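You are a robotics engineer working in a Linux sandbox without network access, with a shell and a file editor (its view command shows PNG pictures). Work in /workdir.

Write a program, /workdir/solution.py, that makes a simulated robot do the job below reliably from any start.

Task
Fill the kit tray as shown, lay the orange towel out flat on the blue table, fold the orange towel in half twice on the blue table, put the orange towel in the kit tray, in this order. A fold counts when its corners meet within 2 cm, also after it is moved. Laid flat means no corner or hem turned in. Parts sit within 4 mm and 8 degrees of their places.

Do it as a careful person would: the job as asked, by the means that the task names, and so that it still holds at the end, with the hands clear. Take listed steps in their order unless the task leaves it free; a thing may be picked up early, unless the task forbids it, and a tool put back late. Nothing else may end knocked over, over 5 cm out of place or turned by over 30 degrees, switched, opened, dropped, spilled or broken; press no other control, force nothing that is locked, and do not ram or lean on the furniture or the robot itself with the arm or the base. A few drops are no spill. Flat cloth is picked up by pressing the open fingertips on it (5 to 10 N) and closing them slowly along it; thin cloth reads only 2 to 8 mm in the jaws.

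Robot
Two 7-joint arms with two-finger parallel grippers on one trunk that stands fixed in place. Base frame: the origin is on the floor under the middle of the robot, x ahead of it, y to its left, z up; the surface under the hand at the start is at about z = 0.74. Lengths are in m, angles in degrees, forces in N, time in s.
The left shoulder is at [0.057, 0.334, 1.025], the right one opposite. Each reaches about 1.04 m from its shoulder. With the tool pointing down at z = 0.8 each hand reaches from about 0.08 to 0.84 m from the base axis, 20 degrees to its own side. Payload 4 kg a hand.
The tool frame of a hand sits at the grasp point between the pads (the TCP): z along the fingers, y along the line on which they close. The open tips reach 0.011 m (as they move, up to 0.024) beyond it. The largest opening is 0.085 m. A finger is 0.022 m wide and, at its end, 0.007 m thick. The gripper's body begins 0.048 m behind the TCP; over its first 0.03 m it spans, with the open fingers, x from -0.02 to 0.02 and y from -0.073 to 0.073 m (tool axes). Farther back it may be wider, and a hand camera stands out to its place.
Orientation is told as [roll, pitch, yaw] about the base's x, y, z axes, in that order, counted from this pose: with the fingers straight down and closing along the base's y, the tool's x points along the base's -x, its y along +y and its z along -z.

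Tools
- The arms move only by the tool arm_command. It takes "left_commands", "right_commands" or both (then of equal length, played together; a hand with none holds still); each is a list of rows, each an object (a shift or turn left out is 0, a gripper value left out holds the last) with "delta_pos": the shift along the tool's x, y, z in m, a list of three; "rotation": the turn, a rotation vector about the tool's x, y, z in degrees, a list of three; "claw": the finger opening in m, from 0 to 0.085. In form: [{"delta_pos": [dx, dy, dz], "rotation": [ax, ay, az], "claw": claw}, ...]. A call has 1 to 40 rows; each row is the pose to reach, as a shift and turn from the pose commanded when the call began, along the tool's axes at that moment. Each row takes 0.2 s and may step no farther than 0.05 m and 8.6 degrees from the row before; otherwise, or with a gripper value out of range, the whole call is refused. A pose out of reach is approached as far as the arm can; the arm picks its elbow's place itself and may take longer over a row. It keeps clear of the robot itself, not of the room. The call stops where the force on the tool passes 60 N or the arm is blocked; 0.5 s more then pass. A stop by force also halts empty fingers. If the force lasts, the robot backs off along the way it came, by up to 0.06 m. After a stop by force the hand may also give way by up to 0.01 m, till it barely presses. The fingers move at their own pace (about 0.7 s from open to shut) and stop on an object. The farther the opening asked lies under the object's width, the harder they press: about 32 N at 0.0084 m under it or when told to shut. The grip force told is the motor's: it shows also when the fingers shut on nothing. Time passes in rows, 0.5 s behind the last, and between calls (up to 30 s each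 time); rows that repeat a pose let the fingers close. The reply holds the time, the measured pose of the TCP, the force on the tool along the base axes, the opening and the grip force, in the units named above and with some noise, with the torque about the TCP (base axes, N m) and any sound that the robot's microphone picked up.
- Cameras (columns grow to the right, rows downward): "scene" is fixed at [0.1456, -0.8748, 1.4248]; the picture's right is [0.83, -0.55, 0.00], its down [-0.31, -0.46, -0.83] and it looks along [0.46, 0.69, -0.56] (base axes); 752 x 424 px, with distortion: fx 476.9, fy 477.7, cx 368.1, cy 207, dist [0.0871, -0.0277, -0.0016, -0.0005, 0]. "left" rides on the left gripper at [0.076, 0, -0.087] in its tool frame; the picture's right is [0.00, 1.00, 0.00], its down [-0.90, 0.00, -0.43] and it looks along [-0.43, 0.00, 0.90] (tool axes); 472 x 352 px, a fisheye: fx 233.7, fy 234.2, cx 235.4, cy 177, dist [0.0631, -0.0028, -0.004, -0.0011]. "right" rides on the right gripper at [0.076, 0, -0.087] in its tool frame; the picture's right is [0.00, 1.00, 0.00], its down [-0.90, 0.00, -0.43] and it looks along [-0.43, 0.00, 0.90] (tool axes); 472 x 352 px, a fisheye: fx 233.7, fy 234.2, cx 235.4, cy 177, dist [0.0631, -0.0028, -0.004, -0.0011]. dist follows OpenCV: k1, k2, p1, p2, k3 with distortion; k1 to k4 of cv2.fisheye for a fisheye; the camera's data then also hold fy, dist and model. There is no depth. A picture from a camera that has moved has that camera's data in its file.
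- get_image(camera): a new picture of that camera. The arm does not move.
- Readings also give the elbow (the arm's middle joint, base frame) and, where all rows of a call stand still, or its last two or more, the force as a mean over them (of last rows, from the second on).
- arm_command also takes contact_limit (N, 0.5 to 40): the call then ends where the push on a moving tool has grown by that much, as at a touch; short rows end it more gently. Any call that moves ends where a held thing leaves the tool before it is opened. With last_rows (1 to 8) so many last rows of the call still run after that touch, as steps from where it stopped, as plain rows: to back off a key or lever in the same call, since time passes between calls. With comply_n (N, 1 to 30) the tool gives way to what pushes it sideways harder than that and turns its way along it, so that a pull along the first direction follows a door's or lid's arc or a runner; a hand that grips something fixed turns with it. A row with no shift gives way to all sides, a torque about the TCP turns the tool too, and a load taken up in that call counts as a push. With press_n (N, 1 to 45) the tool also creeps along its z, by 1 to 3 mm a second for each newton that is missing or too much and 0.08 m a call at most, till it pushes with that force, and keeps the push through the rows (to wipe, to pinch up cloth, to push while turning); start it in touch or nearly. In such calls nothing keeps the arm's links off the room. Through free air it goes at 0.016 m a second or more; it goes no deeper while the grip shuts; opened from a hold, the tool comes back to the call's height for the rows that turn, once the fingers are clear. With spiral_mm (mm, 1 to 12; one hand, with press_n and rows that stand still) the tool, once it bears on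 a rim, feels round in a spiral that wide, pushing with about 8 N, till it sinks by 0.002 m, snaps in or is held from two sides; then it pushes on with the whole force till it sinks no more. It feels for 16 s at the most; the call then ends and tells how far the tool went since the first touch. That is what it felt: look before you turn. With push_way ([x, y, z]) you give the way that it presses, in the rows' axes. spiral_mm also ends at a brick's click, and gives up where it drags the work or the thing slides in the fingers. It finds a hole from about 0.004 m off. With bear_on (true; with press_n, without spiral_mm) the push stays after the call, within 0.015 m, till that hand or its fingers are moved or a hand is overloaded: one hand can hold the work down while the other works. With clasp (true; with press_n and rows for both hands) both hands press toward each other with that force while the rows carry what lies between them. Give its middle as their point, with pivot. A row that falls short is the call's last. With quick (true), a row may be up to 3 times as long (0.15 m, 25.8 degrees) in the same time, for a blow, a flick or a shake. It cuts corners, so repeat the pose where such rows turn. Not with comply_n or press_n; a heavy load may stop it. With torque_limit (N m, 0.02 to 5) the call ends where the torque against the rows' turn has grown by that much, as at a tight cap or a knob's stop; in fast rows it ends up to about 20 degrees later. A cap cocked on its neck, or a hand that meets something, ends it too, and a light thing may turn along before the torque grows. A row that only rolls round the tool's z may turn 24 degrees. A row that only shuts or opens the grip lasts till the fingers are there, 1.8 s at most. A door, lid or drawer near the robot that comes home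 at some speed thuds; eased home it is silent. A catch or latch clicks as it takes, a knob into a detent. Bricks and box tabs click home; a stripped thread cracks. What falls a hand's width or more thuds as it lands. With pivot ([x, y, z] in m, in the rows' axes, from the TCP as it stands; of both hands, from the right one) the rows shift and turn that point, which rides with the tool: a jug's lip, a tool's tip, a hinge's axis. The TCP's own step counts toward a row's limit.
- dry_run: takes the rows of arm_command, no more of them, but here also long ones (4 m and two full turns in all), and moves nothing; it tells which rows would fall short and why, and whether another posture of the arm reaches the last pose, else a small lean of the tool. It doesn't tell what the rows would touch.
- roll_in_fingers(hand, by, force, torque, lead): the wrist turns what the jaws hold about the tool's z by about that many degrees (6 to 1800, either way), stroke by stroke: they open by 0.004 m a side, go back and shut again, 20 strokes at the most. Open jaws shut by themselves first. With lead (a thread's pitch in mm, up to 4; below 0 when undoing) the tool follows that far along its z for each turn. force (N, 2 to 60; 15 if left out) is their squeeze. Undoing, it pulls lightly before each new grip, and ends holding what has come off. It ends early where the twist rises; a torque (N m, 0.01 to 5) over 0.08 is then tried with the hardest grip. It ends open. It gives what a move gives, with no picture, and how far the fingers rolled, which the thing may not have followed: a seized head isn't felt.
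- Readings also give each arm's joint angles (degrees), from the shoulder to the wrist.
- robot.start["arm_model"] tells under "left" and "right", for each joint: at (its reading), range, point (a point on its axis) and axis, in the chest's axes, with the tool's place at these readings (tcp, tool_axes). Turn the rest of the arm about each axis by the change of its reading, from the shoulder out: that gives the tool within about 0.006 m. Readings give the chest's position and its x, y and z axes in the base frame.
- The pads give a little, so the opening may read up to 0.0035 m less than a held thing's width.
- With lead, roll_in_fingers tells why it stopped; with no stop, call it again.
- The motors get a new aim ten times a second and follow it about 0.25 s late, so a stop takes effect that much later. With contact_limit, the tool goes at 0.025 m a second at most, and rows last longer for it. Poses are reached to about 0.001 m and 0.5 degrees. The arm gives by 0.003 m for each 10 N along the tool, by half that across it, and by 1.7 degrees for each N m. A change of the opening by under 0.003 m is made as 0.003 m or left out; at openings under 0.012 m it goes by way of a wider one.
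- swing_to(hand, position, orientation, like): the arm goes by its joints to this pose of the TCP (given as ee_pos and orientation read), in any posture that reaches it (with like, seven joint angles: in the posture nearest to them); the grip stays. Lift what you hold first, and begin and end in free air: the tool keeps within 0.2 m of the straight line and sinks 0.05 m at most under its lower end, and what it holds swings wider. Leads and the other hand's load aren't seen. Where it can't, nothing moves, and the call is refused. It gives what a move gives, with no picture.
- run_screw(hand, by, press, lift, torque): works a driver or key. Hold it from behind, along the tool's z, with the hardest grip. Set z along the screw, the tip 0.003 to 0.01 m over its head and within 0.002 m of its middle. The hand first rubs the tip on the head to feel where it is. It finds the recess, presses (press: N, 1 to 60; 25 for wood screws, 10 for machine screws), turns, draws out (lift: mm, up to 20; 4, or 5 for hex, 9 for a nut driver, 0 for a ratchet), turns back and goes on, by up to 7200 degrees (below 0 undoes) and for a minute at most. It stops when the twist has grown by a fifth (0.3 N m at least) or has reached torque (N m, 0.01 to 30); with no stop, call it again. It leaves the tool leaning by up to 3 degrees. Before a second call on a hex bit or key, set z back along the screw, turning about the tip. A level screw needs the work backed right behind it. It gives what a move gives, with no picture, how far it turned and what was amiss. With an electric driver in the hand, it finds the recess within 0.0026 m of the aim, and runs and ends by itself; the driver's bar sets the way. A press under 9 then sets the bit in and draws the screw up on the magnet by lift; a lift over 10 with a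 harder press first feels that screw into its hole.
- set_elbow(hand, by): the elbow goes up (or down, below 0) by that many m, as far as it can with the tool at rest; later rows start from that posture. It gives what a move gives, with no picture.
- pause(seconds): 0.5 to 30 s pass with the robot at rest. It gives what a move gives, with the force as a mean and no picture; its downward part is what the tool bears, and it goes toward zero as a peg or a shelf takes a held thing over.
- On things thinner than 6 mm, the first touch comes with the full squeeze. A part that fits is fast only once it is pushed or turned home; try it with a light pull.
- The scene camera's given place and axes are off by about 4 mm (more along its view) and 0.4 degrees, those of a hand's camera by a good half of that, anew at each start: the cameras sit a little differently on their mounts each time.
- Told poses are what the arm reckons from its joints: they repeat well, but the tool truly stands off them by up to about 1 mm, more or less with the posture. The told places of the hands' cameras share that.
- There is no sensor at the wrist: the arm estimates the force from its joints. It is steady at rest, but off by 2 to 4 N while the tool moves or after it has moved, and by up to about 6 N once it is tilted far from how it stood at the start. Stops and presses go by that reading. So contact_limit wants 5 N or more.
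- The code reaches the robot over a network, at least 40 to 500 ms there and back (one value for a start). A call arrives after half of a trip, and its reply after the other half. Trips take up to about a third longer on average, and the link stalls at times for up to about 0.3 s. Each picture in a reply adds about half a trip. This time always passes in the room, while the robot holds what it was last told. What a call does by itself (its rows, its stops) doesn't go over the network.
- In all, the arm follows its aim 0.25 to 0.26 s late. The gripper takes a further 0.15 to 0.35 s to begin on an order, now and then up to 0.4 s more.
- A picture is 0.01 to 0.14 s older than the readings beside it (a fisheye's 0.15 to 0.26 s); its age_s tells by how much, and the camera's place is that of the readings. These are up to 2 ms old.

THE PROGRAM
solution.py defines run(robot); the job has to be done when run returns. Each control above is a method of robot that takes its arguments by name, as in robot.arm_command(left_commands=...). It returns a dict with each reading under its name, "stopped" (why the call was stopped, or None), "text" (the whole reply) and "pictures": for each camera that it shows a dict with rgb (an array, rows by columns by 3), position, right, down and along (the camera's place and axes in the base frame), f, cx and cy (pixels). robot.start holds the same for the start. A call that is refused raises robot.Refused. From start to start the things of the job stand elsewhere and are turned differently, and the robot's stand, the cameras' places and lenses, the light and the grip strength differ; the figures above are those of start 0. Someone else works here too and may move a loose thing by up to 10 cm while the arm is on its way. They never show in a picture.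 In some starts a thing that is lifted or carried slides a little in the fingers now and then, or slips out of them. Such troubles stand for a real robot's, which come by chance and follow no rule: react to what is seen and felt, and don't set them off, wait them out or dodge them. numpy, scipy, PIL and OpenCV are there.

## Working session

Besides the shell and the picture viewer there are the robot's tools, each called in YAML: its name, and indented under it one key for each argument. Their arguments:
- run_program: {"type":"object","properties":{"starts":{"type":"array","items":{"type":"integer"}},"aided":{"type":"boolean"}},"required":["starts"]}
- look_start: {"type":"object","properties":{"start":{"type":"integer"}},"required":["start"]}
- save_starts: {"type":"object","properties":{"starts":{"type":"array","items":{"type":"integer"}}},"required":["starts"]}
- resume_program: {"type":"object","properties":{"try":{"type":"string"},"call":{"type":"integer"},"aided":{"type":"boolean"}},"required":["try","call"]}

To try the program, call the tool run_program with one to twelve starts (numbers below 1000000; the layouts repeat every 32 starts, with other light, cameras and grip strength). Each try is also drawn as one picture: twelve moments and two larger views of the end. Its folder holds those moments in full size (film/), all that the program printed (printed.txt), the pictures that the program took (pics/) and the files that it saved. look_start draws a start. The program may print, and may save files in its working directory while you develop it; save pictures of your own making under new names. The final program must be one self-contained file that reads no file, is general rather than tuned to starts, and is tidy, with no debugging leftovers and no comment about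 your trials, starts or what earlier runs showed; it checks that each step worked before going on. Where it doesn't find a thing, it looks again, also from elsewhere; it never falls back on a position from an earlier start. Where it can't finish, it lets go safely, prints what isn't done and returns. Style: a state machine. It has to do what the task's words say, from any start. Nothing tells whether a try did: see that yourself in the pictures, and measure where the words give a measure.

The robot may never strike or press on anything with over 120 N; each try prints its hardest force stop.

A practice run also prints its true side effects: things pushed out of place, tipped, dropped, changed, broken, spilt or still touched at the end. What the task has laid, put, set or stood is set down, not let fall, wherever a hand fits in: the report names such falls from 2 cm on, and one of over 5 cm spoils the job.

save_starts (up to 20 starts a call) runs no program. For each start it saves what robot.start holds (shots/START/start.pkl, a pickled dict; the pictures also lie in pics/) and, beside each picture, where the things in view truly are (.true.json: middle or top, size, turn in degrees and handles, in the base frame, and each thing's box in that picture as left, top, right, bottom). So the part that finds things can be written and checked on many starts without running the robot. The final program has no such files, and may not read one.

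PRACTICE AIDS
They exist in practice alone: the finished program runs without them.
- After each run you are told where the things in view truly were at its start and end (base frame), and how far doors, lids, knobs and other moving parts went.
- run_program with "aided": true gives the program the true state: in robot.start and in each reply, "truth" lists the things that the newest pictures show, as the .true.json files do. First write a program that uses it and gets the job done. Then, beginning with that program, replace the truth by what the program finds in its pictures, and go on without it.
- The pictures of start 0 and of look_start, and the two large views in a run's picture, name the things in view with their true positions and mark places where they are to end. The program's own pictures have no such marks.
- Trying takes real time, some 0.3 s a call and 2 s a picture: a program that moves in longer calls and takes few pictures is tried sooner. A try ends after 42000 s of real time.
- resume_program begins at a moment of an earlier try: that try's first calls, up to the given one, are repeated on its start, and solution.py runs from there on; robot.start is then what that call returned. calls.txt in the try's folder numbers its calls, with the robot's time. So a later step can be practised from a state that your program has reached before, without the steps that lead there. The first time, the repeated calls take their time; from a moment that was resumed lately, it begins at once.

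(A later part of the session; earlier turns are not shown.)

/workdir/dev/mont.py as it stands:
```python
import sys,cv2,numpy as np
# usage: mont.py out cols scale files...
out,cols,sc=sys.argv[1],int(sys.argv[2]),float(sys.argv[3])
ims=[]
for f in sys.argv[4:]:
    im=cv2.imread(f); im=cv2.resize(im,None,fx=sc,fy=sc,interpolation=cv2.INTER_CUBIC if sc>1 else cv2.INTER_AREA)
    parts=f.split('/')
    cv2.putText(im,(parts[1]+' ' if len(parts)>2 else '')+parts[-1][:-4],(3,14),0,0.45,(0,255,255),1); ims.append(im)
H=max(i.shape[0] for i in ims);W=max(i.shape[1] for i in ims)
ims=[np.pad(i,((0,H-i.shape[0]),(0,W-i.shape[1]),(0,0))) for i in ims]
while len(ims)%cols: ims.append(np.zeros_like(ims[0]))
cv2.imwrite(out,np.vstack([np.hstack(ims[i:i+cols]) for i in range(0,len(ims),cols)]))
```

View /workdir/view/a.png

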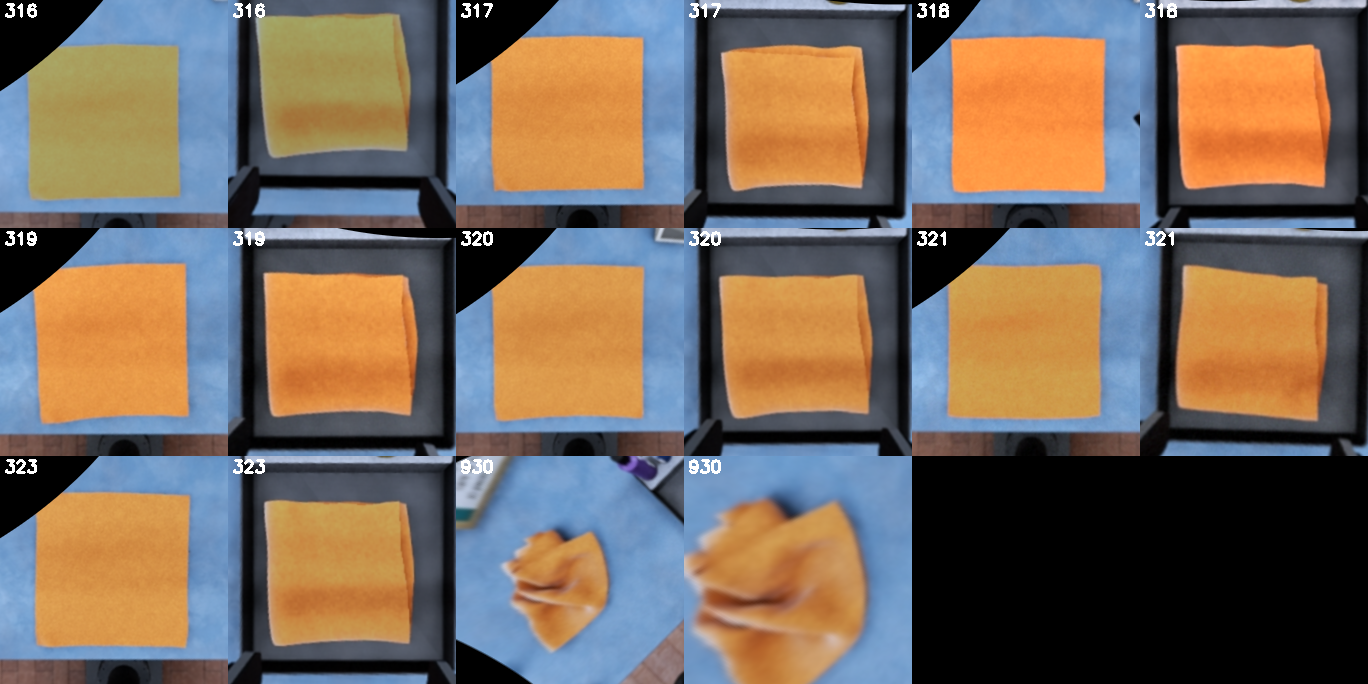

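View /workdir/runs/113_start930/film.png

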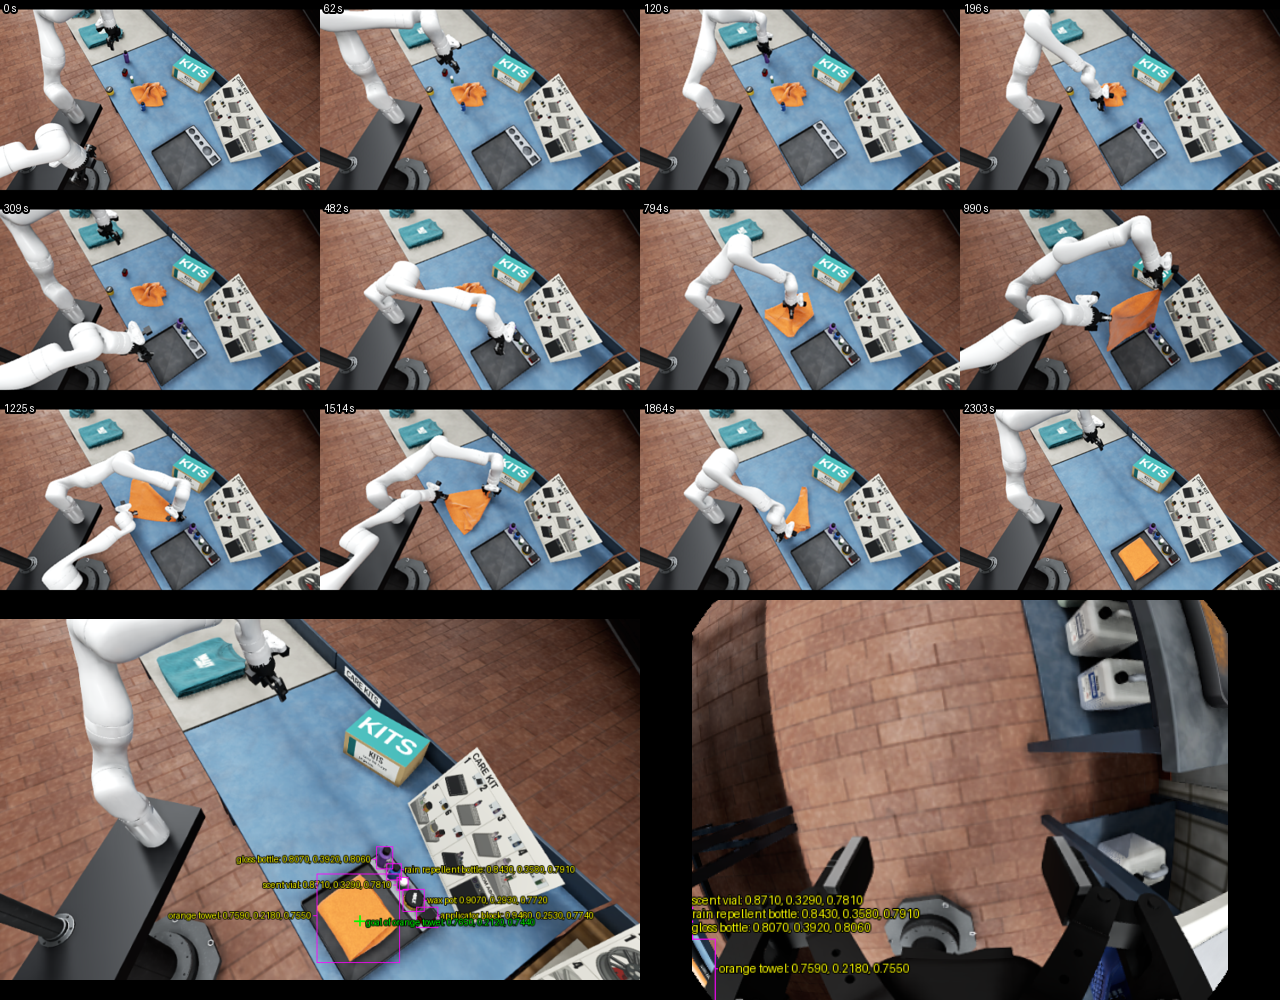

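View /workdir/runs/113_start321/film.png

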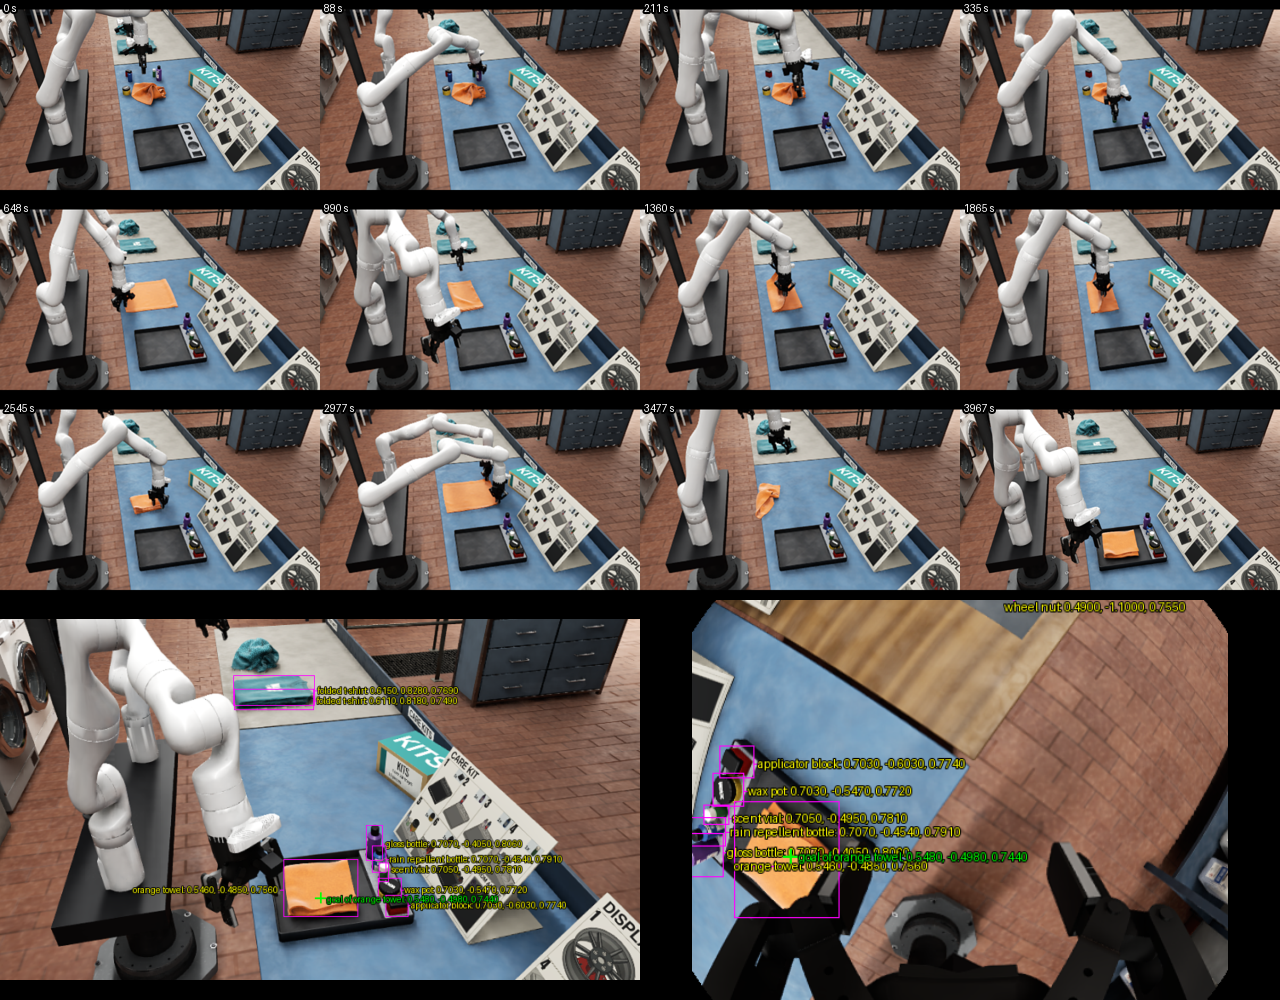

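```bash
cd /workdir && cat dev/uv.py; ls runs/113_start930/pics/*.png | xargs -n1 basename | tail -40 | tr '\n' ' '; rm -f view/a.png; python3 dev/mont.py view/a.png 6 0.5 $(ls runs/113_start930/pics/*.png | tail -30)
```

```text
# uv.py pattern: last flat stage, last packet on the table and final packet of unaided runs
exec(open('dev/off.py').read())
def top(f,c,half,z,n=228):
    v=View(cam.load(f),Pose(np.zeros(3),0),.085); g=Frame(np.array([*c,0]),0).point(*np.mgrid[half:-half:n*1j,half:-half:n*1j],z)
    return np.uint8(np.clip(v.sample(v.rgb,g)[:,:,::-1]*255,0,255)).copy()
def centre(f,z):
    v=View(cam.load(f),Pose(np.zeros(3),0),.085); h=cv2.cvtColor(np.float32(v.rgb),cv2.COLOR_RGB2HSV); m=largest_blob((h[...,0]>15)&(h[...,0]<50)&(h[...,1]>.5)&(h[...,2]>.55)); r,c=np.argwhere(m).mean(0); return v.on_plane(np.array([c,r]),z)[:2]
def height(f): return json.load(open(f[:-3]+'json'))['position'][2]-.74
if __name__=='__main__':
  ims=[]
  for d in sorted(glob.glob('runs/'+sys.argv[1])):
    P=sorted(glob.glob(d+'/pics/*_right.png'),key=lambda f:int(os.path.basename(f).split('_')[0]))
    flat=[f for f in P if height(f)>.42][-2]
    for f,half,z in ((flat,.26,.743),(P[-3],.14,.76)):
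        im=top(f,centre(f,z),half,z); cv2.putText(im,d[-3:],(4,16),0,.55,(255,255,255),2); ims.append(im)
  tile(ims,6)
716_left.png 724_left.png 727_left.png 743_left.png 746_left.png 759_left.png 762_left.png 769_left.png 772_left.png 786_left.png 789_left.png 796_left.png 799_left.png 823_left.png 826_left.png 833_left.png 836_left.png 852_left.png 855_left.png 862_left.png 864_right.png 871_left.png 874_left.png 877_left.png 880_left.png 887_left.png 893_left.png 896_left.png 899_left.png 907_left.png 910_left.png 913_left.png 916_left.png 926_left.png 929_left.png 932_left.png 935_left.png 945_left.png 948_left.png 951_left.png 
```

View /workdir/view/a.png

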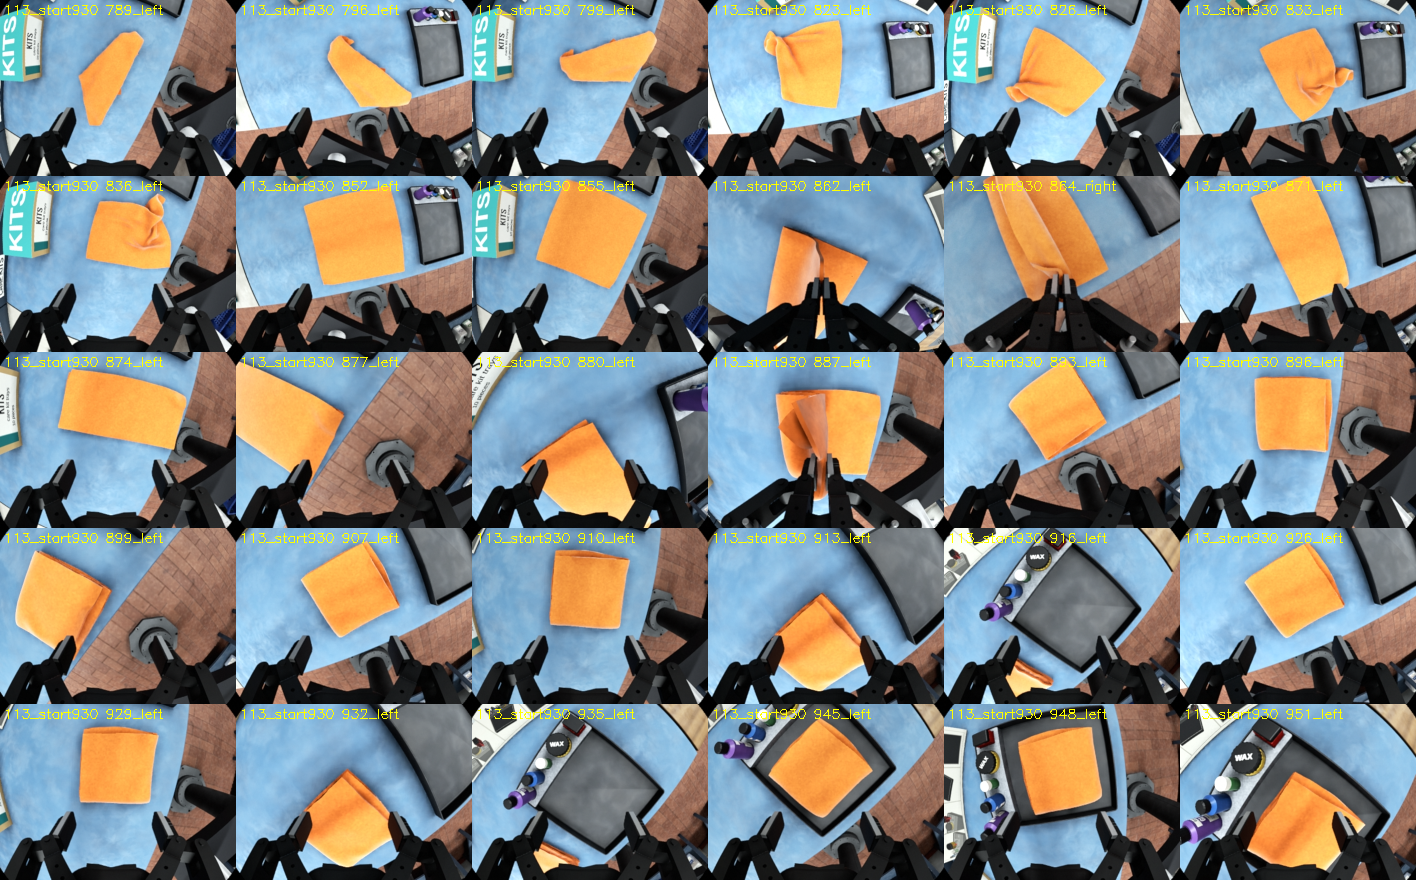

